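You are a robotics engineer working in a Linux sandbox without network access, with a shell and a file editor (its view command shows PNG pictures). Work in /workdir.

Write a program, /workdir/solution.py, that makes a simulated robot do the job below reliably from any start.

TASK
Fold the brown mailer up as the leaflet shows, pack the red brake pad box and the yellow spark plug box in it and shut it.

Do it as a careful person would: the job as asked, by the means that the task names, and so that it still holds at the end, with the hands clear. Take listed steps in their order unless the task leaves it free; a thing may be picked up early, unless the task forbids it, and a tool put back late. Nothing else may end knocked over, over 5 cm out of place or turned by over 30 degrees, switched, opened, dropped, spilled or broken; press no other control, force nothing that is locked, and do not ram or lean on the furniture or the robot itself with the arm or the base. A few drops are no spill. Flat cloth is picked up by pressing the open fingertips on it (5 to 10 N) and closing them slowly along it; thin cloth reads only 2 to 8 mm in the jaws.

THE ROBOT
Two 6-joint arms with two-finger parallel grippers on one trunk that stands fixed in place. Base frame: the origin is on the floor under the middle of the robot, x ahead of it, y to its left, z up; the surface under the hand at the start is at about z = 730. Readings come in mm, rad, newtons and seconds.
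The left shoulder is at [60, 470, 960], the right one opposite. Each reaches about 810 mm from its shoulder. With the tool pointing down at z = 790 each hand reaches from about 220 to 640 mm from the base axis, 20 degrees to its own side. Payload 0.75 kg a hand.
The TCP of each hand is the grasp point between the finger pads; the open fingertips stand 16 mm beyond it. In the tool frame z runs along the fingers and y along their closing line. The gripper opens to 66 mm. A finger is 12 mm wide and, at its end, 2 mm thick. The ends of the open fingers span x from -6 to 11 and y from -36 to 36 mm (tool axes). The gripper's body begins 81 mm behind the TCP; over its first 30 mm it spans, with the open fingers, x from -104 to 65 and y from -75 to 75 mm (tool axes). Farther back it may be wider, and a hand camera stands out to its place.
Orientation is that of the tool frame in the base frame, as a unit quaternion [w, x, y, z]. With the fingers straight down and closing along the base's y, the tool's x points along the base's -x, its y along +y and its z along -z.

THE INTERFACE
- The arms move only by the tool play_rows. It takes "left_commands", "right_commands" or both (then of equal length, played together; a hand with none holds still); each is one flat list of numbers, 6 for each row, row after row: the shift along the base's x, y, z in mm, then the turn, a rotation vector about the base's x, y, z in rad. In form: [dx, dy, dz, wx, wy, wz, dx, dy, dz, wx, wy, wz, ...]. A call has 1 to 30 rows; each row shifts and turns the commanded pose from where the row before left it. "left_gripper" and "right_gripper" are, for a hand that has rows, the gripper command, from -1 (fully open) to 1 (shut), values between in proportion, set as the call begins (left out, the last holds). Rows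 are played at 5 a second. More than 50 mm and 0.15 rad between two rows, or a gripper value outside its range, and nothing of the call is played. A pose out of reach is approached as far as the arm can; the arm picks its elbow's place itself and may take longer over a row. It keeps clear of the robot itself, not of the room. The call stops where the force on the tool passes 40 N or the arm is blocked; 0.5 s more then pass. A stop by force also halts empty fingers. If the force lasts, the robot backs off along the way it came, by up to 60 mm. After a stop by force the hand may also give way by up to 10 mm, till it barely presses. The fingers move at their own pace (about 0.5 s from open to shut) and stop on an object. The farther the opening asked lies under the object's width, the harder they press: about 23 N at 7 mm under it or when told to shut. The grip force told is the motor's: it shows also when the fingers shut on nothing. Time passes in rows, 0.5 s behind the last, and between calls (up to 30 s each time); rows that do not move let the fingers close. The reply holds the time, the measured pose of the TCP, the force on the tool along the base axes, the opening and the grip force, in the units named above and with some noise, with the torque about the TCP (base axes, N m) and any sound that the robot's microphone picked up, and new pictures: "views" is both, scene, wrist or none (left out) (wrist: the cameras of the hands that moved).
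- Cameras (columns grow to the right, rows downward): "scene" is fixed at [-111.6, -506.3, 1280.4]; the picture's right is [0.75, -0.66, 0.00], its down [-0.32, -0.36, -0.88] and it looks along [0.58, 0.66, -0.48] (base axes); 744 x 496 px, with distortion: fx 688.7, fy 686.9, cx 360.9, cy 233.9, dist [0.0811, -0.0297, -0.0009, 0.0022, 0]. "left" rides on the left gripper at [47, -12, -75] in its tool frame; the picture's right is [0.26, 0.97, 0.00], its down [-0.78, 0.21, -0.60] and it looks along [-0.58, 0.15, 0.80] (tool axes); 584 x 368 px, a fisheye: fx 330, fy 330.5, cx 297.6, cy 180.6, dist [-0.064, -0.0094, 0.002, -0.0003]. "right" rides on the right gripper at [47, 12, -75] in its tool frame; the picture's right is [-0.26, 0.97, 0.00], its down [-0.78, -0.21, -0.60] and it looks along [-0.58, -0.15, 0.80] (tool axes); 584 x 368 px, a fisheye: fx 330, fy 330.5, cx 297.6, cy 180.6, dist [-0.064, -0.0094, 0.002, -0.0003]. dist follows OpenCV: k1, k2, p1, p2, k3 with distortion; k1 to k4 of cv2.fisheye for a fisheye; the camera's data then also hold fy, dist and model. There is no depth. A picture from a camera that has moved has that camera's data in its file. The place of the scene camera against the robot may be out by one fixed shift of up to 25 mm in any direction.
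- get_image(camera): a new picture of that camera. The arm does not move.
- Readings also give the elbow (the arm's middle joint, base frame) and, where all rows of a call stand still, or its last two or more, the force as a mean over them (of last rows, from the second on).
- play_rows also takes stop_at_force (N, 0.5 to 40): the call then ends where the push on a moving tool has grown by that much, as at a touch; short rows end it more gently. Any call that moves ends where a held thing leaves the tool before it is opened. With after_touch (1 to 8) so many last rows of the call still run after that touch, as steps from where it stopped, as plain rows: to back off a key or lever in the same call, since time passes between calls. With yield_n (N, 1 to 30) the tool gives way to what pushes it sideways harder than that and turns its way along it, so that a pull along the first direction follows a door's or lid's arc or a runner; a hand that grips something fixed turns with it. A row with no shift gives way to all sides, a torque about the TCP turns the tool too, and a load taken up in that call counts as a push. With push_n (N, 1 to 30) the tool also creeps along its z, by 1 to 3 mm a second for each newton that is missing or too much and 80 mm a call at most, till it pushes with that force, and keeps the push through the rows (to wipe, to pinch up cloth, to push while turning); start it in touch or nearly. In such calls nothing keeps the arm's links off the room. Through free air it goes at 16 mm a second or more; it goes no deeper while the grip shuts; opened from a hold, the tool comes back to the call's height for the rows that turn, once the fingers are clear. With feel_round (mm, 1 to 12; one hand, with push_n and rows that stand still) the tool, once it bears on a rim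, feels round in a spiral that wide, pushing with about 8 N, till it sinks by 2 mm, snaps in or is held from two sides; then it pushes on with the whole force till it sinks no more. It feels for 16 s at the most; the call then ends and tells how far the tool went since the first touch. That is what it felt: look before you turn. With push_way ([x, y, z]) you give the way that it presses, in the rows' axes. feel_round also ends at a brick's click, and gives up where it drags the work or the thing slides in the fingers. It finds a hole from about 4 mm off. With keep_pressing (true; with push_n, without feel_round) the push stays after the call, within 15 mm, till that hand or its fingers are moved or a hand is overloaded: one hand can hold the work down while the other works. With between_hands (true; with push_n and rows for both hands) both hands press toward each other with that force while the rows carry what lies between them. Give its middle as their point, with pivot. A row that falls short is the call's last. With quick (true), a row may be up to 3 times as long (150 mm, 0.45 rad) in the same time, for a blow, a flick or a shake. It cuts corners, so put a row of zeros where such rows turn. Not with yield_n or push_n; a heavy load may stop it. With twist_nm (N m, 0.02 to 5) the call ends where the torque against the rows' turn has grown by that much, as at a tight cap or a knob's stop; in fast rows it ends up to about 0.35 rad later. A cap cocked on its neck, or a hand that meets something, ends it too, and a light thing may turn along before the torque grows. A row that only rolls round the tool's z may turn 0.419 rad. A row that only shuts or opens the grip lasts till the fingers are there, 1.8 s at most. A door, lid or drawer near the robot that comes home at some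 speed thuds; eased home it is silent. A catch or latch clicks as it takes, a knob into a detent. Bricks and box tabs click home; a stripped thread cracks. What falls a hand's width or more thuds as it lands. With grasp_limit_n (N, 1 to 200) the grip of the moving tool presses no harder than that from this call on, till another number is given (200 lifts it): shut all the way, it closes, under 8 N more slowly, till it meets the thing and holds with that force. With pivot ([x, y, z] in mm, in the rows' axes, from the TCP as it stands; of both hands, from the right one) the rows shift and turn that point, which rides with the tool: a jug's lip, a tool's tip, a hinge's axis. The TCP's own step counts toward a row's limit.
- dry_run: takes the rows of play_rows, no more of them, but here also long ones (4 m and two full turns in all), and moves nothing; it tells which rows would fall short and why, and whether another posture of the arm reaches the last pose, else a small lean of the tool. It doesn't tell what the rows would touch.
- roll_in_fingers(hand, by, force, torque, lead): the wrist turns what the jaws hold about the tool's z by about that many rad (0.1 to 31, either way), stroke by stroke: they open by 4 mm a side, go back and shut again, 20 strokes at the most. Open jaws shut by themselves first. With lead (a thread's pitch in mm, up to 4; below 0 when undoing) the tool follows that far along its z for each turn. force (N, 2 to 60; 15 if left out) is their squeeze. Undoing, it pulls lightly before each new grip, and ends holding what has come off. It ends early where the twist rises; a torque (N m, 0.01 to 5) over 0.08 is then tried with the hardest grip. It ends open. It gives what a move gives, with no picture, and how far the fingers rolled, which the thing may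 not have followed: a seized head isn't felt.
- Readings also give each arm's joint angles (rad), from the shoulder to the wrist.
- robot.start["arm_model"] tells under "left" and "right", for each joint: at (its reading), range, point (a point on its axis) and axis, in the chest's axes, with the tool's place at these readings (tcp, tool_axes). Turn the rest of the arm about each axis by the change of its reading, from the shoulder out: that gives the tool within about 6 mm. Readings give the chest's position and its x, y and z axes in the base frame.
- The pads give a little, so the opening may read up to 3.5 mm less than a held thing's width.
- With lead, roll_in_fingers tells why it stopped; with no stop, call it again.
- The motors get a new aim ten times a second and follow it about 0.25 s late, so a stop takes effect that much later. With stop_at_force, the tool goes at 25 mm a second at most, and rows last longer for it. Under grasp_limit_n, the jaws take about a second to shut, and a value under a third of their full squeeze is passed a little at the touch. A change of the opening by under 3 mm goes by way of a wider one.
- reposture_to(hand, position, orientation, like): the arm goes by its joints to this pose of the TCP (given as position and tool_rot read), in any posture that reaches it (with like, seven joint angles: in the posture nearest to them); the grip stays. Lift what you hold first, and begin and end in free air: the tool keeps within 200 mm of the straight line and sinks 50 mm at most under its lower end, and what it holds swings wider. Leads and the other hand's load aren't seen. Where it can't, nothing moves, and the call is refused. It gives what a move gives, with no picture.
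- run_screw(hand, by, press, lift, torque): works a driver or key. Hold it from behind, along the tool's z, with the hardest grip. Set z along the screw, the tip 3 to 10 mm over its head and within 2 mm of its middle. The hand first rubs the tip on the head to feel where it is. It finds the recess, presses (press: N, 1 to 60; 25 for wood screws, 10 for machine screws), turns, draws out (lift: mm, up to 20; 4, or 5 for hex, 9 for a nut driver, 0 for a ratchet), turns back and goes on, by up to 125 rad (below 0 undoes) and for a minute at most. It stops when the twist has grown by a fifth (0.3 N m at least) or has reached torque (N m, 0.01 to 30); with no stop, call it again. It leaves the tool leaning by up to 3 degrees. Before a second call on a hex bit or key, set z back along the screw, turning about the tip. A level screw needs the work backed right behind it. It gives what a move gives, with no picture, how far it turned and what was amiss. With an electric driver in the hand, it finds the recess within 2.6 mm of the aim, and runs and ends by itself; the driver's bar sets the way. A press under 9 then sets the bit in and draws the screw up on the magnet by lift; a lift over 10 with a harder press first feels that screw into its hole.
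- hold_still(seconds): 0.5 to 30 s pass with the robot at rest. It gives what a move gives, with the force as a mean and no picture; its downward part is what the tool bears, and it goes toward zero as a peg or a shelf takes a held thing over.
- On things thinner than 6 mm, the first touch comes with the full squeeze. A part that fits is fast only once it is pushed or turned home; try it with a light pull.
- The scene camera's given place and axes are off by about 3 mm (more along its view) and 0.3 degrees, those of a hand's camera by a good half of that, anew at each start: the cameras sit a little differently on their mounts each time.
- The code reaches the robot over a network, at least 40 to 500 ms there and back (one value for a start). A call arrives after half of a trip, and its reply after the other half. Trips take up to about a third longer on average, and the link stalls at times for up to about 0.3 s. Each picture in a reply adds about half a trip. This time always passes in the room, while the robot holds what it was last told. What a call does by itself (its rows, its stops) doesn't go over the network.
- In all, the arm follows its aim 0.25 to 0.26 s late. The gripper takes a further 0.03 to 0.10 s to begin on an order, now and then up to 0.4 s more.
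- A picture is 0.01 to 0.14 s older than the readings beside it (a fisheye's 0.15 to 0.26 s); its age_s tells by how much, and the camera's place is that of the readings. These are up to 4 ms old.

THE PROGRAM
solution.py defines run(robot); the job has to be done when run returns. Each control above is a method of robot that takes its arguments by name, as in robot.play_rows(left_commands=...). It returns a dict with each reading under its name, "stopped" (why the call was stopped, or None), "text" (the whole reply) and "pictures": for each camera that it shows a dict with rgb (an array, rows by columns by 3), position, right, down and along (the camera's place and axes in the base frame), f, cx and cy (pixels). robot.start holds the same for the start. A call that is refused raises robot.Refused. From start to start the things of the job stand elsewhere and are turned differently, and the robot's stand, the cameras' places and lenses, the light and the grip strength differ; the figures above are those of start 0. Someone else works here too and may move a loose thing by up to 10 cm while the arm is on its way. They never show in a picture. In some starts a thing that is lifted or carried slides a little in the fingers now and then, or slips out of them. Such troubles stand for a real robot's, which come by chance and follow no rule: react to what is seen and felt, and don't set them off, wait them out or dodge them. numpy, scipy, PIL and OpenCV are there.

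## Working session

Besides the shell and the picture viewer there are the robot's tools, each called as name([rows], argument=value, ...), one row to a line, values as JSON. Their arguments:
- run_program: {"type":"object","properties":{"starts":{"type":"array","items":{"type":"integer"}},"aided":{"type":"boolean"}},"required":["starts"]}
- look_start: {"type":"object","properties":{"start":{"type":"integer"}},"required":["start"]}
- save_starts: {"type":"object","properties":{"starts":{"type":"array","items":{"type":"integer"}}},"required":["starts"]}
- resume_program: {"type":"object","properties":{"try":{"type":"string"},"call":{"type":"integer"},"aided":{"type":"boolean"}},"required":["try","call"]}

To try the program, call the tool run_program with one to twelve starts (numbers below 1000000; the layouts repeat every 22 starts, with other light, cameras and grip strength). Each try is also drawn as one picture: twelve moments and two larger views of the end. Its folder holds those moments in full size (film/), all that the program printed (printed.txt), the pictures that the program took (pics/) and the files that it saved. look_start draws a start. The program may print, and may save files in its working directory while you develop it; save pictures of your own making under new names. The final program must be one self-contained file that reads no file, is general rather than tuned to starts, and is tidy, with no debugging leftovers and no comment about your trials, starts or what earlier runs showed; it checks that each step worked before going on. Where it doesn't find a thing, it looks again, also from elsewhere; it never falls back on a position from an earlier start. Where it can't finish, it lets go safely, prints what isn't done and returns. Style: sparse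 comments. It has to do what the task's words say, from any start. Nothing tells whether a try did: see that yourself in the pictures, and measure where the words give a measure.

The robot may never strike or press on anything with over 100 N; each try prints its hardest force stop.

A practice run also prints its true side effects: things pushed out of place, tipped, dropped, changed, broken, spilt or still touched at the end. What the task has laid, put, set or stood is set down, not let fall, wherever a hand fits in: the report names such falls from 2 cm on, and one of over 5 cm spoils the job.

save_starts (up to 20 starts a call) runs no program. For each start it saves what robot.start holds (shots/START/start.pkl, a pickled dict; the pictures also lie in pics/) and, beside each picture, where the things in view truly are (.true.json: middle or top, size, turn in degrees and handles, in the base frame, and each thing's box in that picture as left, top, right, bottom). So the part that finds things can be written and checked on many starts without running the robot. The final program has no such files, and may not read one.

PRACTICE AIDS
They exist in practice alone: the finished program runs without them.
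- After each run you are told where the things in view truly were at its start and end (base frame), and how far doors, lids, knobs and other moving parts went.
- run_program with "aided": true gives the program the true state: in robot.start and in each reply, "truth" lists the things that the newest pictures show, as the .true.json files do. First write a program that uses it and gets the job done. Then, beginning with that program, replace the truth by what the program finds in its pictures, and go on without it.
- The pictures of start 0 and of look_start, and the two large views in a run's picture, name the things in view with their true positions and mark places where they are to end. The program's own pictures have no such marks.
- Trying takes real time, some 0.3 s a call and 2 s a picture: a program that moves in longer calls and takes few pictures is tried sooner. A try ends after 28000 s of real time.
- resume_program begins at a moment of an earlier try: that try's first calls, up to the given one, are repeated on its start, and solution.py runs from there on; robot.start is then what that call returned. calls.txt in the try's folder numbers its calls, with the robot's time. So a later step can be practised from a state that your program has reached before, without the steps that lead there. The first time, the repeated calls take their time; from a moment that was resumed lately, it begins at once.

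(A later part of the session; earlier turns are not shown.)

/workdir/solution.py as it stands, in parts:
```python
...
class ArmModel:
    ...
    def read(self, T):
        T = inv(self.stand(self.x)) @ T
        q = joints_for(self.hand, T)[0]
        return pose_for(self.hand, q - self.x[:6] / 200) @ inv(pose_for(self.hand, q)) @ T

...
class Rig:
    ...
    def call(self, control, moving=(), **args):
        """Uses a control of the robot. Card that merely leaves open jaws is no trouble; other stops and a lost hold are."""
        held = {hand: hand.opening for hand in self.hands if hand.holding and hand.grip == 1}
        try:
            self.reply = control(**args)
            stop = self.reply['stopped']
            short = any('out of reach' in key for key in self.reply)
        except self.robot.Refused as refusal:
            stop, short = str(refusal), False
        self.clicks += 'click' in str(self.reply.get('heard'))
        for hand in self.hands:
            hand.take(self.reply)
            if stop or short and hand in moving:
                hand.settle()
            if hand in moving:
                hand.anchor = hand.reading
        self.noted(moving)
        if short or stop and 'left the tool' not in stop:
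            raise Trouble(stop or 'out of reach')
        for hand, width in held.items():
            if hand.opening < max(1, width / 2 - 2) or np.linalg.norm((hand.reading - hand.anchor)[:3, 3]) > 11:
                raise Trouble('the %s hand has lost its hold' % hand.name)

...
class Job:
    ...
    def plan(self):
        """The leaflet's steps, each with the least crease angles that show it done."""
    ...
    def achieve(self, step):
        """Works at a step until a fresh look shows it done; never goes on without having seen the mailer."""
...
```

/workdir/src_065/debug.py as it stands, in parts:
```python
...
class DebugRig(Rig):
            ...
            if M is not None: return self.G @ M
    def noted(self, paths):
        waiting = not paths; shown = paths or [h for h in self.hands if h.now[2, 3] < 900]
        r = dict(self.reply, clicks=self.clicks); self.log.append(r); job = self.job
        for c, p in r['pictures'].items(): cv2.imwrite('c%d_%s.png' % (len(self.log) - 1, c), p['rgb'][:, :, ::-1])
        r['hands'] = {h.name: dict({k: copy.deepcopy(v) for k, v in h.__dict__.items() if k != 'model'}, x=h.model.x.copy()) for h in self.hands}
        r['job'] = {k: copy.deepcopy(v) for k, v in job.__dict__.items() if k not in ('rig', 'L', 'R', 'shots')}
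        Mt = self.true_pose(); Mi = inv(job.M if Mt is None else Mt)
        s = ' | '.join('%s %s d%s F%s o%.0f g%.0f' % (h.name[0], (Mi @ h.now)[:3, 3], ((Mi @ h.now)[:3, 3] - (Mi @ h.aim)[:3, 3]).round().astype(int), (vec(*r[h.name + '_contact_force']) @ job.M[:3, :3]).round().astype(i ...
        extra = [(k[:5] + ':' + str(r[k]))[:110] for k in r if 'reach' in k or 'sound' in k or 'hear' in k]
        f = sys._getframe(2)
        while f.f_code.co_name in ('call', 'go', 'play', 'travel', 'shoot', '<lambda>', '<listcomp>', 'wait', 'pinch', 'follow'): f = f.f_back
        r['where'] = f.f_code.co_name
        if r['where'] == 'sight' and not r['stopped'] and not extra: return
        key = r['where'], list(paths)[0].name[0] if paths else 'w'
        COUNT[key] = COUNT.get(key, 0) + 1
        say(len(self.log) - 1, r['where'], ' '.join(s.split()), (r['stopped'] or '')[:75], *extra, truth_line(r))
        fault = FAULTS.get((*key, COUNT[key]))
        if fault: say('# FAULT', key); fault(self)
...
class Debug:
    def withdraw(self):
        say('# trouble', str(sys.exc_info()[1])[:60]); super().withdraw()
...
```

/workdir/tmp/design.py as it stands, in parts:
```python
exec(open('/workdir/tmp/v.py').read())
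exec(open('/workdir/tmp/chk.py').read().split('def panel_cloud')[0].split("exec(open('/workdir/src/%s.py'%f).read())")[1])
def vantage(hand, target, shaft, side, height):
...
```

```bash
cd /workdir && sed -n 1,330p src/steps.py
```

```text
def grip_for(opening):
    return 1 - opening / 33


def lean(u, v):
    """The way up the fingers, leaning by these angles (degrees) toward u and v."""
    return unit((np.tan(np.radians(u)), np.tan(np.radians(v)), 1))


def heading(degrees):
    return rot(np.radians(degrees) * EZ) @ EX


def flat(x, y, yaw):
    return pose(rot(np.radians(yaw) * EZ), (x, y, TABLE))


def yaw_of(M):
    return np.degrees(np.arctan2(M[1, 0] - M[0, 1], M[0, 0] + M[1, 1]))


def level(M, point):
    """The frame on the table that agrees with M in heading and in where the point lies."""
    return flat(*(apply(M, point) - apply(flat(0, 0, yaw_of(M)), point))[:2], yaw_of(M))


def ramp(x, a, b):
    return float(np.clip((x - a) / (b - a), 0, 1))


def on_panel(name, point, angles):
    return apply(panel_poses(angles)[name], point)


def finger(tip, shaft, other, opening, flip):
    """The pose that puts one fingertip at tip; the other finger lies toward other."""
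    z = -unit(shaft)
    y = unit(other - np.dot(other, z) * z)
    return pose(np.stack([np.cross(flip * y, z), flip * y, z], 1), tip + y * (opening / 2 + 0.5))


def across(s, w, z, tilt, opening=0, camera=1):
    """A pose at the side wall with the inner fingertip w out from the middle, leaning outward by tilt."""
    return finger(vec(-3, s * w, z), lean(-13 if camera > 0 else -5, s * tilt), s * EY, opening, -s * camera)


def tool(tip, shaft, camera):
    return pose(axes(-unit(shaft), camera), tip)


def resting(point, toward, tilt, flip):
    """Both fingertips on the card, the hand leaning toward a heading; flip 1 has the camera on the lower side."""
    t = np.radians(tilt)
    return tool((*point, CARD + 4.5 * np.sin(t)), np.sin(t) * heading(toward) + np.cos(t) * EZ, flip * heading(toward))


def lid_root(hand, back, lid):
    return panel_poses({'back': back, 'lid': lid})['lid'] @ tool((120, hand.sign * 72, CARD / 2), heading(70 * hand.sign), -EX)


def backed(T, d):
    return moved(T, -d * T[:3, 2])


def vantage(hand, target, shaft, side, height):
    """The pose, this high over the table, from which a hand's camera sees the target between its open fingers."""
    R = axes(-unit(shaft), side)
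    ray, eye = R @ vec(-0.42, 0.11 * hand.sign, 0.9), R @ vec(44.5, -12 * hand.sign, -91)
    return pose(R, target - eye + ray * (TABLE + height + eye[2] - target[2]) / ray[2])


# Lean ahead, lean outward, heading of the camera and height of the poses that calibrate an arm.
SURVEY = ((-15, -10, 180, 150), (10, 15, 225, 110), (-15, 55, 315, 110), (-15, 55, 315, 190), (-15, 55, 225, 190),
          (10, 55, 180, 190), (-35, 15, 45, 190), (-35, -10, 315, 110), (10, 15, 0, 110), (10, 15, 90, 150))
# Sizes of each box as it may lie, and its spot on the mailer's floor (u, v, heading), clear of where tuck and wings go.
BOXES = {'red': (((70, 46, 22), (70, 22, 46)), (4, -46, 180)), 'yellow': (((86, 24, 22),), (2, 25, -90))}
SEARCH = ((420, -230, 250), (520, -230, 250), (400, -340, 215), (330, -180, 215), (480, -340, 180), (450, -120, 270))
WALLS = {'front': -1, 'back': 1}
# Inner fingertip's distance from the middle and height, the hand's tilt and its opening, as an inner wall is rolled down.
ROLLING = ((60, 55, 20, 40), (69, 52, 20, 29), (75, 48, 20, 22), (67, 38, 10, 28), (61, 26, 4, 31), (65, 17, 0, 26), (68, 12, 0, 23))
# Angles of lid and tuck, and the fingertip's place on the tuck, as the tuck is steered in.
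TUCKING = ((38, 90, 36), (42, 108, 36), (47, 120, 36), (54, 120, 36), (61, 118, 35), (68, 108, 29))
GRASP = tool((0, 0, 9), lean(20, 0), -EX)
OPENING = vec((-48, -85, 58), (48, -85, 58), (48, 85, 58), (-48, 85, 58))
MIDDLE = flat(378, 30, 4)
Step = namedtuple('Step', 'name action least check', defaults=[lambda: True])


class Job:
    def __init__(self, rig):
        self.rig, self.L, self.R = rig, rig.left, rig.right
        self.M, self.angles = flat(320, 30, 0), dict.fromkeys(CREASES, 0)
        self.seen, self.shots, self.clicks_before, self.pressed, self.edge = dict(self.angles), [], {}, set(), None

    def at(self, hand, T, force=(0, 0, 0)):
        return hand.pressing(self.M @ T, self.M[:3, :3] @ force)

    def obstacles(self, hand):
        panels = [apply(self.M, P) for P in contours(self.angles, 3)]
        other = self.L if hand is self.R else self.R
        return np.vstack(panels + [(P + P.mean(0)) / 2 for P in panels] + [apply(other.aim, CORNERS)])

    def route(self, hand, goal, *beyond):
        """The path to goal, with the detour that leaves the most room."""
        obstacles, best = self.obstacles(hand), (np.inf, None)
        for u, v, z in sorted(product((0, -50), (0, 60, 120), (0, 50, 110)), key=np.linalg.norm):
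            detour = self.M[:3, :3] @ (u, hand.sign * v, z)
            if np.linalg.norm(detour) > best[0]:
                break
            points = [moved(hand.aim, detour), moved(goal, detour), goal] if detour.any() else [goal]
            cost = crowding(hand, swings(hand, points), obstacles) + np.linalg.norm(detour)
            best = min(best, (cost, points), key=lambda way: way[0])
        return swings(hand, best[1] + list(beyond))

    def travel(self, hand, *points, opening=None, **options):
        self.rig.play({hand: self.route(hand, *points)}, None if opening is None else {hand: grip_for(opening)}, [hand], **options)

    def shoot(self, hand, *points):
        self.travel(hand, *points, opening=66, still=2, views='wrist')
        return Shot(hand, self.rig.reply['pictures'][hand.name])

    def sight(self, hand):
        """Pictures of the flat blank from many sides, each with the place of the camera against it."""
        s, sightings = hand.sign, []
        for ahead, out, side, height in SURVEY:
            shot = self.shoot(hand, vantage(hand, vec(365, 20 + 40 * s, TABLE), lean(ahead, s * out), heading(s * side), height))
            M = search([shot], self.M, {}, 120)
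            found = resect(shot, M)
            if found:
                self.M = M
                sightings.append((shot, *found))
        self.park(hand)
        if len(sightings) < 6:
            raise Trouble('the flat mailer is not seen well')
        return sightings

    def survey(self):
        """Calibrates both arms on the flat blank and finds the table's left edge."""
        self.park(self.R)
        sightings = self.sight(self.L) + self.sight(self.R)
        self.M, misfit = calibrate(sightings, self.M)
        for hand in self.rig.hands:
            hand.aim = hand.now
        if misfit > 7:
            raise Trouble('the pictures of the flat mailer disagree')
        for shot, _, _ in sightings:
            shot.camera = shot.hand.model.camera(shot.reading, shot.given)
        self.edge = table_edge([shot for shot, _, _ in sightings])

    def outlook(self, hand, out=175, ahead=-30):
        s = hand.sign
        return flat(*self.M[:2, 3], np.clip(yaw_of(self.M), -8, 8)) @ tool((ahead, s * max(out, 30 - s * self.M[1, 3]), 190), lean(0, 5 * s), s * EY)

    def park(self, hand):
        self.travel(hand, self.outlook(hand, 265))

    def look(self, doubt=()):
        """Measures the mailer's place and creases; looks from elsewhere if the pictures don't fit."""
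        best = (0.58,)
        for out, ahead in ((175, -30), (215, -60), (160, 0)):
            hands = sorted(self.rig.hands, key=lambda hand: hand.aim[2, 3])
            shots = [self.shoot(hand, self.outlook(hand, out, ahead)) for hand in hands]
            for names, span in ((doubt, 30), (CREASES, 120)):
                if best[0] < 0.84:
                    fit = track(shots, self.M, (self.angles, self.seen), names, span)
                    if fit[0] > best[0] + 0.02:
                        best, self.M, self.shots = fit, fit[1], shots
            if best[0] > 0.75:
                break
        if len(best) == 1:
            raise Trouble('the mailer is not found')
        self.angles, self.seen = best[2], dict(best[2])

    def withdraw(self):
        """Lets go and backs off with every hand that is near the table."""
        self.rig.relax()
        for hand in sorted(self.rig.hands, key=lambda hand: (hand.holding, hand.now[2, 3])):
            if hand.now[2, 3] < TABLE + 175:
                with suppress(Trouble):
                    self.rig.go(hand, hand.aim, grip=grip_for(np.clip(hand.opening + 12, 38, 66)), grasp_limit_n=200, still=3)
                    self.rig.go(hand, backed(hand.aim, 60), moved(backed(hand.aim, 70), 40 * EZ), step=15, free=True)

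    def pinch(self, hand, T):
        self.rig.go(hand, T, step=11, free=True)
        self.rig.go(hand, T, grip=1, still=5)
        if not hand.holding:
            raise Trouble('the jaws shut on nothing')

    def press(self, hand, T, force, opening=60):
        T = hand.rest = self.M @ T
        self.travel(hand, moved(T, 110 * EZ), moved(T, 25 * EZ), opening=opening)
        self.rig.go(hand, moved(T, 7 * EZ), step=8, free=True)
        return self.rig.go(hand, T, hand.pressing(T, -force * EZ), step=4)

    def unpress(self, hand):
        self.rig.go(hand, hand.rest, moved(hand.rest, 10 * EZ), step=5)
        self.rig.go(hand, moved(hand.rest, 110 * EZ), free=True)

    def drag(self, shift):
        """Slides the blank under two fingertips."""
        L, T = self.L, resting((35, 40), 0, 0, -1) if self.angles['back'] < 15 else resting((-25, 40), 0, 0, 1)
        self.press(L, T, 8)
        poses = line(L.rest, moved(L.rest, shift), 10)
        self.rig.go(L, *[L.pressing(P, 4.5 * unit(shift) - 8 * EZ) for P in [L.rest] + poses], L.pressing(poses[-1], -8 * EZ), step=12)
        self.M, L.rest = moved(self.M, shift), poses[-1]
        self.unpress(L)

    def overhang(self, wall):
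        """Brings the wall's left ear out over the table's edge."""
        for _ in range(5):
            x, out = self.M[0, 3], apply(self.M, (WALLS[wall] * 84, 116, 0))[1] - self.edge
            ahead = np.clip(325 + 1.2 * yaw_of(self.M), 298, max(x, 330)) - x if self.angles['back'] < 15 else 0
            if self.angles[wall] > 25 or 6 < out < 32 and abs(ahead) < 25:
                return
            self.drag(vec(ahead, 18 - out, 0))
            self.look()
        raise Trouble('the blank does not slide')

    def take_ear(self, wall):
        """Pinches the wall's left ear from the side; gives the hand's pose for a place of the mailer and an angle of the wall."""
        L, k, ear = self.L, WALLS[wall], 'left %s ear' % wall
        skew = np.clip(15 + 0.4 * k * yaw_of(self.M), 10, 30)
        grasp = pose(axes(-heading(90 - skew * k), k * EX), (85 * k, 119, CARD / 2))
        at = lambda M, a: M @ panel_poses({wall: a, ear: np.interp(a, (30, 110, 150), (14, 0, -18))})[ear] @ grasp
        T = moved(at(self.M, max(0, self.angles[wall])), -5 * EZ)
        self.travel(L, moved(T, vec(0, 70, 90)), moved(T, 55 * EY), opening=44)
        self.pinch(L, T)
        return at

    def drop_ear(self):
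        self.rig.go(self.L, self.L.aim, grip=grip_for(30), still=3)
        self.rig.go(self.L, backed(self.L.aim, 50), free=True)

    def straighten(self):
        L, at, goal = self.L, self.take_ear('back'), flat(325, self.edge - 100, 0)
        self.rig.go(L, *[at(M, 3) for M in line(self.M, goal, 10, 0.05)], moved(at(goal, 0), -3 * EZ))
        self.M = goal
        self.drop_ear()
        self.rig.go(L, moved(L.aim, 90 * EZ), free=True)

    def stand_wall(self, wall):
        """Lifts a wall by its ear, carries the blank ahead and bends the wall far enough to stay upright."""
        L, goal = self.L, flat(392, self.edge - 102, 0)
        self.overhang(wall)
        if abs(yaw_of(self.M)) > 13 and self.angles['back'] < 15:
            self.straighten()
            self.look()
            self.overhang(wall)
        at, first = self.take_ear(wall), max(0, self.angles[wall])
        frames = line(self.M, goal, 12, 0.06)
        rises = [first + 22 + max(0, M[0, 3] - self.M[0, 3]) / 3.2 for M in frames]
        self.rig.go(L, *[at(self.M, first + a) for a in (6, 12, 18)], *map(at, frames, rises))
        self.M = goal
        self.rig.go(L, *[at(goal, a) for a in (*np.arange(rises[-1] + 6, 121, 6), *np.linspace(124, 151, 7))])
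        self.angles[wall] = 83
        self.rig.wait(12)
        self.rig.go(L, *[at(goal, a) for a in np.linspace(145, 90, 10)])
        self.drop_ear()

    def hold(self, hand, tilt, w=40):
        """Pinches the front wall from above, leaning to the hand's own side."""
        s = hand.sign
        hand.grasp = tool((-WALL_U, s * w, 38), lean(0, s * tilt), s * EY)
        T = self.M @ hand.grasp
        self.travel(hand, moved(backed(T, 60), 60 * EZ), backed(T, 45), opening=36)
        self.pinch(hand, T)

    def hold_back(self, hand):
        """Pinches the root of the lid from the side."""
        T = self.M @ lid_root(hand, self.angles['back'], 0)
        self.travel(hand, moved(backed(T, 95), 30 * EZ), backed(T, 95), opening=40)
        self.pinch(hand, T)

    def set_back(self, hand, back, lid, force=0):
        hand.grasp = lid_root(hand, back, lid)
        self.bear(hand, force)
        self.angles['back'] = back

    def bear(self, hand, force=9):
        """Presses the pinched mailer onto the table; the hand's reading then tells where it stands."""
        self.rig.go(hand, self.at(hand, hand.grasp, -force * EZ), step=3, turn=0.05)
        if hand.now[2, 3] < TABLE + hand.grasp[2, 3] - 8:
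            raise Trouble('the %s hand has slid down the wall' % hand.name)
        if force:
            self.M = level(hand.now @ inv(hand.grasp), hand.grasp[:3, 3])

    def let_go(self, hand):
        self.bear(hand, 2)
        self.rig.go(hand, hand.aim, grip=grip_for(24), still=3)
        self.rig.go(hand, backed(hand.aim, 50), moved(backed(hand.aim, 70), vec(0, 40 * hand.sign, 30)), free=True)

    def carry(self, hand, goal):
        self.rig.go(hand, *[moved(M @ hand.grasp, 2 * EZ) for M in line(self.M, goal, 12, 0.05)], goal @ hand.grasp)
        self.M = goal

    def fold_ear(self, hand, wall):
        s, k, ear = hand.sign, WALLS[wall], '%s %s ear' % (hand.name, wall)

        def at(a, rho=37, off=5):
            upright = 89 if wall == 'front' else self.angles['back'] - 6 * ramp(a, 90, 150)
            tip = on_panel(ear, (k * (WALL_U + 27), s * (EAR_V + rho), -off), {wall: upright, ear: a})
            ahead = np.interp(a, (20, 120, 155), (-10, -7, 1) if wall == 'front' else (10, -27, -27))
            return self.M @ tool(tip, lean(ahead, s * 54), k * EX)
        first = at(0, 35, 22)
        self.travel(hand, moved(backed(first, 60), 30 * EZ), backed(first, 40), opening=0)
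        self.rig.go(hand, first, step=15, free=True)
        self.rig.go(hand, *[at(a, 37 - 5 * ramp(a, 90, 140)) for a in np.linspace(0, 156, 15)])
        self.angles[ear] = 87
        self.rig.wait(10)
        self.pressed.add(ear)
        self.rig.go(hand, *[at(a) for a in (135, 115, 100, 85)], backed(at(75), 70), free=True)

    def fold_ears(self, hand, holder):
        self.park(hand)
        self.hold(holder, *((45, 60) if holder is self.R else (40, 45)))
        self.carry(holder, flat(380, min(132 + 8 * holder.sign, self.edge - 95), 0))
        self.bear(holder)
        for wall in self.open_ears(hand):
            self.fold_ear(hand, wall)
        self.let_go(holder)

    def open_ears(self, hand):
        ears = {wall: '%s %s ear' % (hand.name, wall) for wall in WALLS}
        return [wall for wall, ear in ears.items() if ear not in self.pressed or self.angles[ear] < 65]

    def hold_side(self, hand, forward=False):
        """Pinches a side wall from above and brings a strayed box back; forward keeps the hand clear of wing and tuck."""
        s = hand.sign
```

```bash
cd /workdir && sed -n 331,660p src/steps.py; cat src/exp.py; cat tmp/smoke.py
```

```text
        hand.grasp = tool((-20, s * 90, 46), lean(-36, 0), -EX) if forward else tool((0, s * 90, 38), lean(-12, 0), EX)
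        T = self.M @ hand.grasp
        self.travel(hand, backed(T, 110), backed(T, 45), opening=44)
        self.pinch(hand, T)
        if abs(yaw_of(self.M)) > 7 or np.linalg.norm((self.M - MIDDLE)[:2, 3]) > 45:
            self.carry(hand, MIDDLE)

    def raise_flap(self, hand, holder, goal):
        """The holder tips the box so that a finger gets under the side flap and stands it up."""
        s = hand.sign

        def under(a, tilt, rho=102):
            c, n = np.cos(np.radians(a)), np.sin(np.radians(a))
            return across(s, SIDE_V + rho * c + 3 * n, CARD / 2 + rho * n - 3 * c, tilt, camera=-1)

        def tilted(a):
            R, p = rot(np.radians(a) * s * EX), vec(0, -s * 95, 0)
            return self.M @ pose(R, p - R @ p + a / 3 * EZ)

        def both(frames, poses, **options):
            return self.rig.play({holder: [M @ holder.grasp for M in frames], hand: [M @ T for M, T in zip(frames, poses)]}, **options)
        self.rig.go(holder, *[tilted(a) @ holder.grasp for a in np.linspace(2, 13, 6)])
        first = tilted(13) @ under(-18, 58, 112)
        self.travel(hand, moved(first, self.M[:3, :3] @ (0, s * 45, 80)), moved(first, self.M[:3, :3] @ (0, s * 35, 10)), opening=0)
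        self.rig.go(hand, first, step=12, free=True)
        t = np.linspace(0, 1, 9)[1:]
        both([tilted(13 - 13 * x) for x in t], [under(-18 + 48 * x, 58 - 13 * x, 112 - 10 * x) for x in t])
        self.bear(holder)
        self.rig.go(hand, *[self.M @ under(a, 45) for a in np.linspace(36, 90, 10)], free=True)
        self.angles[hand.name + ' outer'] = 90
        if goal is not self.M:
            self.bear(holder, 0)
            frames, self.M = line(self.M, goal, 12, 0.05), goal
            both(frames, [under(90, 45)] * len(frames))
            self.bear(holder)

    def roll_in(self, hand, hook):
        """One fingertip rolls the inner wall down while the other finger keeps the outer wall upright."""
        s, side, go = hand.sign, hand.name, self.rig.go
        at = lambda *a: self.M @ across(s, *a)

        def over(bend, opening, outer=90, off=0):
            (c, n), (w, z) = heading(bend + outer - 90)[:2], 59.5 * heading(outer)[:2]
            return at(91 + w - 36 * n + (5 + off) * c, 1.5 + z + 36 * c + (4 + off) * n, 20, opening)
        if hook and hook[1] > 80:
            self.travel(hand, backed(at(*ROLLING[0]), 50), opening=40)
        elif hook:
            first = over(hook[0], 56, hook[1], 14)
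            self.travel(hand, backed(first, 50), first, opening=56)
            go(hand, *[over(bend, 56, outer) for bend, outer in (*np.linspace(hook, (110, 62), 5), *np.linspace((108, 66), (100, 90), 6))], step=6)
        else:
            self.rig.play({hand: swing(hand, hand.aim, over(0, 0))}, free=[hand])
            go(hand, over(10, 28), grip=grip_for(28), step=8)
            go(hand, over(20, 56), grip=grip_for(56), step=8)
            go(hand, *[over(bend, 56) for bend in np.linspace(30, 100, 8)])
        self.angles.update({side + ' outer': 90, side + ' top': 90, side + ' inner': 90})
        for stage in ROLLING:
            go(hand, at(*stage), step=4, grip=grip_for(stage[3]), still=1)
        go(hand, at(83, 15, 0, 9), grip=1, still=5)
        for again in (True, False):
            go(hand, hand.aim, grip=1, grasp_limit_n=8, still=4)
            go(hand, hand.pressing(at(85, 3, 0, 9), -16 * EZ), step=2, still=1)
            go(hand, hand.now, step=8, still=1)
            if self.latched(side) or not again:
                break
            go(hand, hand.aim, at(84, 18, 0, 9), grip=grip_for(13), step=4)
        go(hand, hand.aim, grip=grip_for(26), grasp_limit_n=200, still=3)
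        go(hand, backed(hand.aim, 70), free=True)

    def seat(self, hand):
        """Presses the top of a side wall with the back of a finger, so that the tab clicks home."""
        T = self.M @ across(hand.sign, 76, 60, 50)
        self.travel(hand, moved(T, 22 * EZ), opening=0)
        self.rig.go(hand, T, hand.pressing(T, -14 * EZ), step=3, still=2)
        self.pressed.add(hand.name + ' top')
        self.rig.go(hand, T, moved(T, 30 * EZ), step=10, free=True)

    def roll_first(self, hand, holder, hook):
        """The holder keeps the wings out of the rising flap's way, and the back wall upright while the flap is rolled in."""
        self.hold_back(holder)
        if not hook:
            self.set_back(holder, 82, -2)
            self.raise_flap(hand, holder, MIDDLE)
        self.set_back(holder, 88.5, -4, 9)
        self.roll_in(hand, hook)
        self.seat(hand)
        self.set_back(holder, 89, -14, 2)

    def roll_second(self, hand, holder, hook):
        self.hold_side(holder)
        if hook:
            self.bear(holder)
        else:
            self.raise_flap(hand, holder, self.M)
        self.roll_in(hand, hook)
        self.seat(hand)

    def close_side(self, hand, holder):
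        """Goes on from how the side flap is found: flat, half rolled into a hook, or rolled in but not latched."""
        outer, top, inner = (self.angles[hand.name + part] for part in (' outer', ' top', ' inner'))
        self.clicks_before.setdefault(hand.name, self.rig.clicks)
        self.park(hand)
        if outer > 80 and self.latched(hand.name):
            return self.seat(hand)
        roll = self.roll_first if hand is self.R else self.roll_second
        roll(hand, holder, (min(top + inner, 100), outer) if outer > 30 and top + inner > 45 else None)
        self.let_go(holder)

    def latched(self, side):
        return self.rig.clicks > self.clicks_before[side]

    def approach(self, colour):
        """Finds a box and brings the right hand over it; gives the pose that grips its long sides, and its width."""
        R, sizes = self.R, BOXES[colour][0]
        for x, y, side in SEARCH:
            shot = self.shoot(R, vantage(R, vec(x, y, TABLE), EZ, heading(side), 160))
            found = find_box(shot, colour, sizes)
            for _ in range(3):
                if not found:
                    break
                place, size = found
                obstacles = np.vstack([self.obstacles(R), neighbours(shot, place, size)])
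                ways = [(place @ pose(rot(np.radians(turn + skew) * EZ) @ rot(np.radians(a) * EX) @ GRASP[:3, :3], GRASP[:3, 3]), abs(a) + 1.5 * abs(skew))
                        for turn in (0, 180) for a in range(-12, 13, 4) for skew in range(-15, 16, 5)]
                T = min(ways, key=lambda way: crowding(R, [way[0], moved(way[0], 85 * EZ)], obstacles) / 10 + way[1])[0]
                found = find_box(self.shoot(R, moved(T, 80 * EZ), moved(T, 55 * EZ)), colour, sizes)
                if found and found[1] == size and np.linalg.norm((found[0] - place)[:3, 3]) < 8 and abs(found[0][:3, 0] @ place[:3, 0]) > 0.99:
                    return moved(T, (found[0] - place)[:3, 3]), size[1]
        raise Trouble('the %s box is not found' % colour)

    def pack(self, colour):
        """Takes a small box by its long sides and sets it down on the mailer's floor."""
        R, go, spot, roll = self.R, self.rig.go, BOXES[colour][1], np.radians(12)
        self.park(self.L)
        T, width = self.approach(colour)
        goal = self.M @ pose(rot(np.radians(spot[2]) * EZ) @ rot(roll * EX), (*spot[:2], CARD + width / 2 * np.sin(roll))) @ GRASP
        near = lambda *d: moved(goal, self.M[:3, :3] @ d)
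        go(R, moved(T, 40 * EZ), grip=grip_for(width + 16), still=1)
        go(R, T, step=10, free=True)
        go(R, T, grip=1, grasp_limit_n=18, still=7)
        if not width - 5 < R.opening < width + 11:
            raise Trouble('the %s box is not in the jaws' % colour)
        try:
            go(R, moved(T, 85 * EZ), step=20)
            self.travel(R, near(-22, 6, 95))
            go(R, near(0, 2, 30), near(0, 0, 7), step=10, free=True)
        except Trouble:
            if R.holding:
                self.put_back(T)
            raise
        go(R, goal, step=3)
        go(R, goal, grip=grip_for(R.opening + 7), grasp_limit_n=200, still=3)
        go(R, near(0, 0, 30), near(-22, 6, 95), step=12, free=True)

    def put_back(self, T):
        R = self.R
        self.rig.relax()
        self.rig.go(R, moved(R.aim, max(0, TABLE + 105 - R.aim[2, 3]) * EZ), step=15)
        self.travel(R, moved(T, 85 * EZ))
        self.rig.go(R, T, step=8)

    def contains(self, colour):
        return max(np.sum(shot.paint[colour] & shot.cover(self.M, [OPENING]).view(bool)) for shot in self.shots) > 300

    def fold_wing(self, hand):
        """One finger pushes the wing round, led by as much as it lags; then the jaws squeeze it toward the lid."""
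        s, wing, go = hand.sign, hand.name + ' wing', self.rig.go

        def at(a, opening, rho=37, off=4):
            tip = on_panel(wing, (156, s * (WING_V + rho), -off), {**self.angles, wing: a})
            return self.M @ finger(tip, lean(np.interp(a, (0, 30, 90), (10, -8, 0)), s * 58), EX, opening, -s)
        first = at(0, 44, 37, 20)
        self.travel(hand, moved(backed(first, 70), -70 * EX), backed(first, 70), opening=44)
        go(hand, first, step=15, free=True)
        lag = self.M[:3, :3] @ (-5, 0, 0)
        for a in range(12, 121, 12):
            go(hand, moved(at(a, 44, 40), lag), step=6)
            lag = (hand.aim - hand.now)[:3, 3]
            if np.linalg.norm(lag) > np.interp(a, (90, 120), (26, 13)):
                raise Trouble('the wing does not come round')
        for a, opening in ((132, 34), (144, 26), (152, 18)):
            go(hand, at(a, opening), grip=grip_for(opening), still=2)
        self.rig.wait(12)
        self.angles[wing] = 90
        go(hand, at(120, 44), at(100, 44), at(80, 44), backed(at(70, 44), 70), grip=grip_for(44), free=True)

    def fold_tuck(self, hand):
        s, go = hand.sign, self.rig.go
        grasp = tool((TUCK_U + 30, s * 66, CARD / 2), heading(s * 80), EX)

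        def at(a):
            self.angles['tuck'] = a
            return self.M @ panel_poses(self.angles)['tuck'] @ grasp
        T = at(self.angles['tuck'])
        self.travel(hand, backed(T, 70), opening=44)
        self.pinch(hand, T)
        go(hand, *[at(a) for a in np.linspace(8, 130, 18)])
        self.rig.wait(10)
        go(hand, *[at(a) for a in np.linspace(122, 76, 7)])
        go(hand, hand.aim, grip=grip_for(22), still=3)
        go(hand, backed(hand.aim, 80), free=True)

    def fold_flaps(self, hand, holder):
        """Folds this hand's wing of the lid, and the tuck if it is still straight."""
        self.steady(hand, holder)
        if self.angles['tuck'] < 60:
            self.fold_tuck(hand)
        if self.angles[hand.name + ' wing'] < 75:
            self.fold_wing(hand)
        self.let_go(holder)

    def steady(self, hand, holder):
        self.park(hand)
        self.hold_side(holder, True)
        self.bear(holder)

    def on_lid(self, hand, lid, slant, opening, side=12, off=0):
        """One fingertip on the outside of the lid, below the tuck's crease; the other finger lies in front."""
        self.angles['lid'] = lid
        tip = on_panel('lid', (TUCK_U - 36, -20 * hand.sign, -1 - off), self.angles)
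        ahead = rot(np.radians(slant + 90 - lid - self.angles['back']) * EY)
        return self.M @ finger(tip, ahead @ lean(0, hand.sign * side), ahead @ -EX, opening, -hand.sign)

    def crease_lid(self, hand, holder):
        """Leads the lid forward by its tuck; once the wings are in, the push is downward and needs no holder."""
        s, go = hand.sign, self.rig.go
        grasp = tool((TUCK_U + 30, s * 66, CARD / 2), heading(s * 95), EX)

        def at(lid, force=0, off=0):
            self.angles['lid'] = lid
            P = panel_poses(self.angles)
            return self.at(hand, P['tuck'] @ moved(grasp, -off * EZ), force * P['lid'][:3, 2])
        self.steady(hand, holder)
        T = at(self.angles['lid'], off=3)
        self.travel(hand, backed(T, 70), opening=24)
        self.pinch(hand, T)
        self.angles['back'] = 90
        for a in (10, 20):
            go(hand, at(a, 1), step=4)
        self.let_go(holder)
        for a in (28, 36, 45, 54, 60):
            go(hand, at(a, 0.7), step=4)
        self.rig.wait(10)
        go(hand, at(50), at(38), step=5)
        go(hand, at(38, off=3), grip=grip_for(18), still=3)
        go(hand, backed(hand.aim, 70), free=True)

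    def shut(self, hand, backer):
        """One fingertip brings the lid down while the other steers the tuck in; the backer keeps the box from sliding away."""
        go = self.rig.go

        def astride(lid, tuck, rho=36):
            self.angles['tuck'] = tuck
            t, off = np.radians(tuck), np.interp(lid, (54, 68), (4, 0))
            ahead, up = off + rho * np.sin(t) + 2.5 * (1 - np.cos(t)), 36 + rho * np.cos(t) + 2.5 * np.sin(t)
            opening = np.hypot(ahead, up)
            return self.on_lid(hand, lid, np.degrees(np.arctan2(up, ahead)), opening, np.interp(lid, (20, 60), (32, 12)), off), opening
        lid, tuck = self.angles['lid'], self.angles['tuck']
        stop = self.M @ tool((57, 50 * backer.sign, 32), lean(29, 52 * backer.sign), -EX)
        clear = moved(stop, self.M[:3, :3] @ (12, 10 * backer.sign, 8))
        self.travel(backer, backed(clear, 70), clear, opening=0)
        go(backer, stop, step=5)
        T, opening = astride(lid, tuck - 6)
        self.travel(hand, backed(T, 55), opening=min(66, opening))
        go(hand, T, step=10, free=True)
        for lower, *way in TUCKING:
            T, opening = astride(max(lid - 3, lower), *way)
            go(hand, T, grip=grip_for(opening), step=4, still=1)
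        go(hand, *[self.on_lid(hand, lid, slant, 50) for lid, slant in ((71, 60), (76, 80), (84, 98), (90, 108))], grip=grip_for(50), step=4)
        T = hand.aim
        if hand.now[2, 3] > T[2, 3] + 6.5:
            raise Trouble('the tuck has not gone in')
        go(hand, hand.pressing(T, -7 * EZ), step=3, still=3)
        self.rig.wait(15)
        go(hand, T, moved(T, 14 * EZ), step=2)
        go(hand, moved(T, 60 * EZ), moved(T, vec(0, 120 * hand.sign, 90)), step=20, free=True)
        go(backer, clear, backed(clear, 70), step=15, free=True)

    def square_up(self):
        """With the lid held down, pushes the front wall upright against the tuck."""
        L, at = self.L, lambda u: tool((u, 20, 48), lean(-18, 22), EY)
        T = self.M @ at(-68)
        self.travel(L, backed(T, 90), opening=0)
        self.press(self.R, tool((0, -35, 62), lean(0, -38), -EY), 9, 50)
        self.rig.go(L, T, step=8, free=True)
        self.rig.go(L, self.at(L, at(-55), 3 * EX), step=3)
        self.rig.wait(15)
        self.rig.go(L, T, backed(T, 60), step=8, free=True)
        self.unpress(self.R)

    def plan(self):
        """The leaflet's steps, each with the least crease angles that show it done."""
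        L, R = self.L, self.R
        steps = [Step('survey', self.survey, {})]
        steps += [Step(wall + ' wall', partial(self.stand_wall, wall), {wall: 65}) for wall in ('back', 'front')]
        steps += [Step(hand.name + ' ears', partial(self.fold_ears, hand, holder), {'%s %s ear' % (hand.name, wall): 65 for wall in WALLS},
                       lambda hand=hand: not self.open_ears(hand)) for hand, holder in ((L, R), (R, L))]
        steps += [Step(hand.name + ' side wall', partial(self.close_side, hand, holder), {hand.name + ' outer': 80, hand.name + ' top': 50, hand.name + ' inner': 50},
                       lambda side=hand.name: self.latched(side) and side + ' top' in self.pressed) for hand, holder in ((R, L), (L, R))]
        steps += [Step(colour + ' box', partial(self.pack, colour), {}, partial(self.contains, colour)) for colour in BOXES]
        steps += [Step(hand.name + ' wing and tuck', partial(self.fold_flaps, hand, holder), {hand.name + ' wing': 75, 'tuck': 60}) for hand, holder in ((R, L), (L, R))]
        return steps + [Step('lid crease', partial(self.crease_lid, L, R), {'lid': 22}),
                        Step('shutting the lid', partial(self.shut, L, R), {'lid': 82, 'tuck': 78}),
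                        Step('squaring the front', self.square_up, {'lid': 82, 'front': 84})]

    def attempt(self, name, action):
        try:
            action()
            return True
        except Trouble as trouble:
            print('%s: %s' % (name, trouble))
            self.withdraw()

    def achieve(self, step):
        """Works at a step until a fresh look shows it done; never goes on without having seen the mailer."""
        for _ in range(4):
            self.attempt(step.name, step.action)
            if self.edge is None:
                continue
            if not any(self.attempt(step.name, partial(self.look, list(step.least))) for _ in range(2)):
                break
            if all(self.angles[name] > a for name, a in step.least.items()) and step.check():
                return True
        return False


STATE, STATES = None, []
FIRST, LAST_STEP = 0, 99
def abort(rig): raise Trouble('injected')
def loose(rig): globals().update(GOOD=TUCKING, TUCKING=((42, 84, 36), (50, 90, 36), (57, 90, 36), (63, 90, 33), (68, 90, 28)))
def mend(rig): globals().update(TUCKING=GOOD)
def drop(rig): rig.go(rig.right, rig.right.aim, grip=-1, still=3); raise Trouble('injected drop')
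SAB = {('shut', 'l', 1): loose, ('shut', 'l', 4): mend}
PLAN = {201: {('fold_wing', 'r', 8): abort}, 205: {('fold_wing', 'l', 8): abort}, 209: {('fold_wing', 'r', 13): abort}}
def script(j):
    if not OFFLINE: FAULTS.update(PLAN.get(int(os.getcwd().split('start')[-1]), {}))
    for k, step in enumerate(j.plan()):
        if FIRST <= k <= LAST_STEP:
            say('# STEP', k, step.name)
            if OFFLINE:
                if HOOK and 'side' in step.name:
                    n = step.name.split()[0]; j.angles.update({n + ' outer': HOOK[0], n + ' top': HOOK[1]}); j.M = flat(372, 38, HOOK[2])
                step.action(); j.look()
            elif not j.achieve(step): raise Trouble(step.name + ' not done')
HOOK = eval(os.environ.get('HOOK', 'None'))
# real Rig / achieve code on an ideal fake robot; random stops exercise the recovery code
import sys,os,random; os.makedirs('/tmp/smoke/start%s'%sys.argv[1],exist_ok=True); os.chdir('/tmp/smoke/start%s'%sys.argv[1]); sys.path.insert(0,'/workdir')
exec(open('/workdir/solution.py').read())
from dev import start, truth
K=int(sys.argv[1])%22; P=float(sys.argv[2]) if len(sys.argv)>2 else 0; random.seed(int(sys.argv[1]))
TR=truth(K); m=TR['brown mailer']
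class Fake:
    class Refused(Exception): pass
    def __init__(s):
        s.start=start(K); s.start['pictures']={}; s.r=dict(s.start,stopped=None); s.n=0; s.limit=200
    def play_rows(s,views='none',grasp_limit_n=None,**a):
        s.n+=1; r=s.r=dict(s.r,stopped=None,heard=None); s.limit=grasp_limit_n or s.limit
        for h in JOB.rig.hands:
            rows=a.get(h.name+'_commands')
            if rows is None: continue
            rows=np.reshape(rows,(-1,6)); assert 1<=len(rows)<=30 and np.linalg.norm(rows[:,:3],axis=1).max()<=50 and np.linalg.norm(rows[:,3:],axis=1).max()<=.15
            g=a[h.name+'_gripper']; assert -1<=g<=1,g
            T=h.goal; x,y,z,w=Rot.from_matrix(T[:3,:3]).as_quat()
            r[h.name+'_position'],r[h.name+'_tool_rot']=list(T[:3,3]),[w,x,y,z]
            r[h.name+'_opening']=max(33*(1-g),JOB.width if s.limit==18 else 2); r[h.name+'_gripper_force']=20*(g==1)
            if s.limit==8: r['heard']='a click'
        if random.random()<P: r['stopped']=random.choice(['stopped in row 1 (left hand): the held thing left the tool','stopped in row 2: force'])
        if random.random()<P/4: raise s.Refused('no')
        r['pictures']={h:dict(rgb=np.zeros((4,4,3),np.uint8)) for h in HANDS} if views!='none' else {}
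        return r
    def hold_still(s,seconds): s.r=dict(s.r,stopped=None,heard=None,pictures={}); return s.r
class Shot:
    def __init__(s,*a): pass
def find_box(shot,c,sizes):
    JOB.width=sizes[0][1]; t=[t for n,t in TR.items() if n.startswith(c+(' brake' if c=='red' else ' spark'))][0]; return flat(*t['centre'][:2],t['yaw']+90),sizes[0]
neighbours=lambda *a: np.zeros((0,3))
def survey(self): self.M=flat(*m['centre'][:2],m['yaw']+90); self.edge={5:240,6:245,14:245,19:245,12:188}.get(K,290); self.park(self.L); self.park(self.R)
def track(shots,M,guesses,doubt,span):
    A=dict(guesses[0])
    if random.random()<P*3: return .3,M,A
    if A['lid']>80: A['front']=90
    return .9,M,A
Job.survey=survey; Job.contains=lambda s,c: True
init=Job.__init__
def keep(self,rig): global JOB; init(self,rig); JOB=self
Job.__init__=keep
Hand.pressing=lambda s,G,f: G
f=Fake(); run(f); print('calls',f.n)
```

```bash
cd /workdir && cat > src/head.py <<'EOF'
"""Folds the flat mailer, packs the two small boxes into it and shuts it.

The flat blank serves to calibrate both arms and their cameras. Every step is followed by a look
that measures the mailer's place and crease angles, and is repeated if it has not taken.
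Lengths are in mm. In the mailer's frame u points from the front wall to the lid and v to the left.
"""
EOF
cat > src/main.py <<'EOF'


def run(robot):
    job = Job(Rig(robot))
    steps = job.plan()
    while steps and job.achieve(steps[0]):
        steps.pop(0)
    if steps:
        job.withdraw()
        print('Not done:', ', '.join(step.name for step in steps))
EOF
cat > final.py <<'EOF'
parts = [open('/workdir/src/%s.py' % n).read() for n in ('head', 'base', 'rig', 'mailer', 'vision', 'steps', 'main')]
text = ''.join(parts)
for old in ("        self.noted(moving)\n", "    def noted(self, paths):\n        pass\n\n"):
    assert text.count(old) == 1, old
    text = text.replace(old, '')
open('/workdir/solution.py', 'w').write(text)
EOF
python3 final.py && wc solution.py && python3 - <<'EOF'
import ast,re,collections
src=open('/workdir/solution.py').read()
t=ast.parse(src)
names=collections.Counter(re.findall(r'[A-Za-z_]\w*',src))
defs=set()
for n in ast.walk(t):
    if isinstance(n,(ast.FunctionDef,ast.ClassDef)): defs.add(n.name)
    if isinstance(n,ast.Name) and isinstance(n.ctx,ast.Store): defs.add(n.id)
    if isinstance(n,ast.Attribute) and isinstance(n.ctx,ast.Store): defs.add(n.attr)
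    if isinstance(n,ast.alias): defs.add(n.asname or n.name)
    if isinstance(n,ast.arg): defs.add(n.arg)
print('once:',[d for d in defs if names[d]<2])
# unused locals
for f in ast.walk(t):
    if isinstance(f,ast.FunctionDef):
        st={n.id for n in ast.walk(f) if isinstance(n,ast.Name) and isinstance(n.ctx,ast.Store)}|{a.arg for a in f.args.args}
        ld={n.id for n in ast.walk(f) if isinstance(n,ast.Name) and isinstance(n.ctx,ast.Load)}
        u=st-ld-{'_','self'}
        if u: print(f.name,u)
ld={n.attr for n in ast.walk(t) if isinstance(n,ast.Attribute) and isinstance(n.ctx,ast.Load)}
print('attrs never read',{n.attr for n in ast.walk(t) if isinstance(n,ast.Attribute) and isinstance(n.ctx,ast.Store)}-ld)
print(max(map(len,src.splitlines())), sum(len(l)>140 for l in src.splitlines()))
EOF
grep -n "return self.rig\|return self.play" solution.py; cat src/debug.py | head -130
```

```text
 1289  8216 62101 solution.py
once: ['run']
sag {'hand'}
attrs never read set()
169 16
329:        return self.play({hand: through(hand.aim, points, step, turn)}, None if grip is None else {hand: grip}, [hand] * free, **options)
820:        return self.rig.go(hand, T, hand.pressing(T, -force * EZ), step=4)
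976:            return self.rig.play({holder: [M @ holder.grasp for M in frames], hand: [M @ T for M, T in zip(frames, poses)]}, **options)
1065:        return self.rig.clicks > self.clicks_before[side]


import pickle, json, os, sys, copy
np.set_printoptions(precision=1, suppress=True, linewidth=200)
LOG = open('log.txt', 'w')
def say(*a): print(*a, file=LOG, flush=True)
SHORT = {'front wall':'F','back wall':'B','left front ear':'lfe','right front ear':'rfe','left back ear':'lbe','right back ear':'rbe','left outer wall':'lo','right outer wall':'ro','left wall top':'lt','right wall top':'rt','left inner wall':'li','right inner wall':'ri','lid':'lid','left lid wing':'lw','right lid wing':'rw','tuck flap':'tuck'}
def truth_dict(r):
    return {SHORT[t['name'][13:]]: t['now'] for t in r.get('truth', []) if 'now' in t and t['name'][13:] in SHORT}
def truth_pose(r):
    T = {t['name']: t for t in r.get('truth', [])}
    if 'brown mailer' not in T: return None
    m = T['brown mailer']; A, B = [(0, 0)], [m['centre'][:2]]
    PP = panel_poses({LONG[k]: v for k, v in truth_dict(r).items()})
    for k, t in T.items():
        n = LONG.get(SHORT.get(k[13:]))
        if n and all(p == 'floor' or 'brown mailer ' + FULL[p] in T for p in chain(n)):
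            A.append(apply(PP[n], (*PIVOT[n], 1.5))[:2]); B.append(t['pivot'][:2])
    from scipy.optimize import least_squares
    a0 = np.radians(m['yaw'] + 90); A, B = np.array(A), np.array(B)
    def res(x): return np.r_[np.ravel(A @ rot(EZ * x[2])[:2, :2].T + x[:2] - B), (x[2] - a0) * 57]
    x = least_squares(res, [*m['centre'][:2], a0], loss='soft_l1').x
    return pose(rot(EZ * x[2]), (*x[:2], 730))
LONG = dict(F='front', B='back', lid='lid', tuck='tuck', **{s[0] + k: s + ' ' + v for s in HANDS for k, v in dict(fe='front ear', be='back ear', o='outer', t='top', i='inner', w='wing').items()})
FULL = {LONG[v]: k for k, v in SHORT.items()}
def chain(n): return [] if n == 'floor' else [PANELS[n][0]] + chain(PANELS[n][0])
PIVOT = {n: PANELS[n][1] for n in CREASES}
for s_ in HANDS:
    PIVOT[s_ + ' front ear'] = (-80.7, 90 * SIGN[s_]); PIVOT[s_ + ' back ear'] = (80.7, 90 * SIGN[s_]); PIVOT[s_ + ' wing'] = (158, WING_V * SIGN[s_])
LAST, COUNT, FAULTS = {}, {}, {}
def truth_line(r):
    out = ['M%d,%d,%d %d t%d' % (*t['centre'], t['yaw'] + 90, t['tilt']) for t in r.get('truth', []) if t['name'] == 'brown mailer']
    if out == LAST.get('M'): out = []
    elif out: LAST['M'] = out
    return ' '.join(out + ['%s=%.0f' % kv for kv in sorted(truth_dict(r).items()) if abs(kv[1] - LAST.get(kv[0], 0)) > .9 and not LAST.update([kv])])
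class DebugRig(Rig):
    def __init__(self, robot, state=None):
        super().__init__(robot)
        self.log, self.G, self.quiet = [robot.start], np.eye(4), 0
        if state:
            old = pickle.load(open('/workdir/runs/%s/log.pkl' % state[0], 'rb')); r = old[state[1]]
            self.log, self.G = [None] * state[1] + [r], old[-1]['G']
            for h in self.hands:
                h.__dict__.update({k: v for k, v in r['hands'][h.name].items() if k != 'x'}); h.model.x = old[-1]['x'][h.name]
            self.clicks = r.get('clicks', 0)
    def true_pose(self):
        for r in self.log[::-1]:
            M = r and truth_pose(r)
            if M is not None: return self.G @ M
    def noted(self, paths):
        waiting = not paths; shown = paths or [h for h in self.hands if h.now[2, 3] < 900]
        r = dict(self.reply, clicks=self.clicks); self.log.append(r); job = self.job
        for c, p in r['pictures'].items(): cv2.imwrite('c%d_%s.png' % (len(self.log) - 1, c), p['rgb'][:, :, ::-1])
        r['hands'] = {h.name: dict({k: copy.deepcopy(v) for k, v in h.__dict__.items() if k != 'model'}, x=h.model.x.copy()) for h in self.hands}
        r['job'] = {k: copy.deepcopy(v) for k, v in job.__dict__.items() if k not in ('rig', 'L', 'R', 'shots')}
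        Mt = self.true_pose(); Mi = inv(job.M if Mt is None else Mt)
        s = ' | '.join('%s %s d%s F%s o%.0f g%.0f' % (h.name[0], (Mi @ h.now)[:3, 3], ((Mi @ h.now)[:3, 3] - (Mi @ h.aim)[:3, 3]).round().astype(int), (vec(*r[h.name + '_contact_force']) @ job.M[:3, :3]).round().astype(int), h.opening, r[h.name + '_gripper_force']) for h in shown)
        extra = [(k[:5] + ':' + str(r[k]))[:110] for k in r if 'reach' in k or 'sound' in k or 'hear' in k]
        f = sys._getframe(2)
        while f.f_code.co_name in ('call', 'go', 'play', 'travel', 'shoot', '<lambda>', '<listcomp>', 'wait', 'pinch', 'follow'): f = f.f_back
        r['where'] = f.f_code.co_name
        if r['where'] == 'sight' and not r['stopped'] and not extra: return
        key = r['where'], list(paths)[0].name[0] if paths else 'w'
        COUNT[key] = COUNT.get(key, 0) + 1
        say(len(self.log) - 1, r['where'], ' '.join(s.split()), (r['stopped'] or '')[:75], *extra, truth_line(r))
        fault = FAULTS.get((*key, COUNT[key]))
        if fault: say('# FAULT', key); fault(self)
    def save(self):
        self.log[-1].update(G=self.G, x={h.name: h.model.x for h in self.hands})
        pickle.dump(self.log, open('log.pkl', 'wb'))
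        pickle.dump([r and np.r_[r['left_position'], r['right_position']] for r in self.log], open('index.pkl', 'wb'))
class Debug:
    def withdraw(self):
        say('# trouble', str(sys.exc_info()[1])[:60]); super().withdraw()
    def survey(self):
        if OFFLINE: return
        super().survey()
        if 'truth' in self.rig.reply:
            self.rig.G = np.eye(4); self.rig.G = self.M @ inv(self.rig.true_pose())
        say('# edge %d' % self.edge, self.rig.G[:2, 3], self.L.model.x[12:15], self.R.model.x[12:15])
    def true_item(self, name):
        from_ = [r for r in self.rig.log[::-1] if r] if not OFFLINE else [{'truth': truth(LAYOUT).values()}]
        t = [t for r in from_ for t in r.get('truth', []) if t['name'].startswith(name)][0]
        return self.rig.G @ flat(*t['centre'][:2], t['yaw'] + 90)
    def true_angles(self):
        out = {}
        for r in self.rig.log: out.update({LONG[k]: v for k, v in truth_dict(r or {}).items()})
        return out
    def look(self, doubt=()):
        if OFFLINE:
            for h in sorted(self.rig.hands, key=lambda hand: hand.aim[2, 3]): self.shoot(h, self.outlook(h))
            return
        super().look(doubt); Mt, A = self.rig.true_pose(), self.true_angles()
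        say('# M', vec(*self.M[:2, 3], yaw_of(self.M)), '' if Mt is None else 'err%s' % vec(*(inv(Mt) @ self.M)[:2, 3], yaw_of(inv(Mt) @ self.M)),
            ' '.join('%s=%.0f' % (SHORT[FULL[k]], v) + ('/%.0f' % A[k] if k in A else '') for k, v in self.angles.items() if (k in doubt or k in WALLS or abs(v - A.get(k, v)) > 7) and max(abs(v), abs(A.get(k, 0))) > 2))
        self.rig.log[-1]['job'] = {k: copy.deepcopy(v) for k, v in self.__dict__.items() if k not in ('rig', 'L', 'R', 'shots')}
def traced(f, show):
    def g(*a, **k):
        out = f(*a, **k); say('#', f.__name__, show(out)); return out
    return g
track = traced(track, lambda o: 'q%.2f' % o[0])
calibrate = traced(calibrate, lambda o: 'misfit %.1f' % o[1])
find_box = traced(find_box, lambda o: o and (vec(*o[0][:2, 3], yaw_of(o[0])), o[1]))
OFFLINE = False
def run(robot):
    global STATE, FIRST
    if STATES:
        key = lambda r: np.r_[r['left_position'], r['right_position']]
        index = lambda run: pickle.load(open('/workdir/runs/%s/index.pkl' % run, 'rb'))
        *STATE, FIRST = min(STATES, key=lambda s: np.abs(index(s[0])[s[1]] - key(robot.start)).sum())
        print('resumed', STATE, np.abs(index(STATE[0])[STATE[1]] - key(robot.start)).max().round(1))
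    rig = DebugRig(robot, STATE)
    job = type('J', (Debug, Job), {})(rig); rig.job = job
    if STATE: job.__dict__.update(rig.log[-1]['job'])
    try: script(job)
    except Trouble as e: say('# TROUBLE', e); print('trouble', e, len(rig.log))
    except Exception as e:
        import traceback; say(traceback.format_exc()); print('CRASH', repr(e)[:100], len(rig.log))
    finally: rig.save()
```

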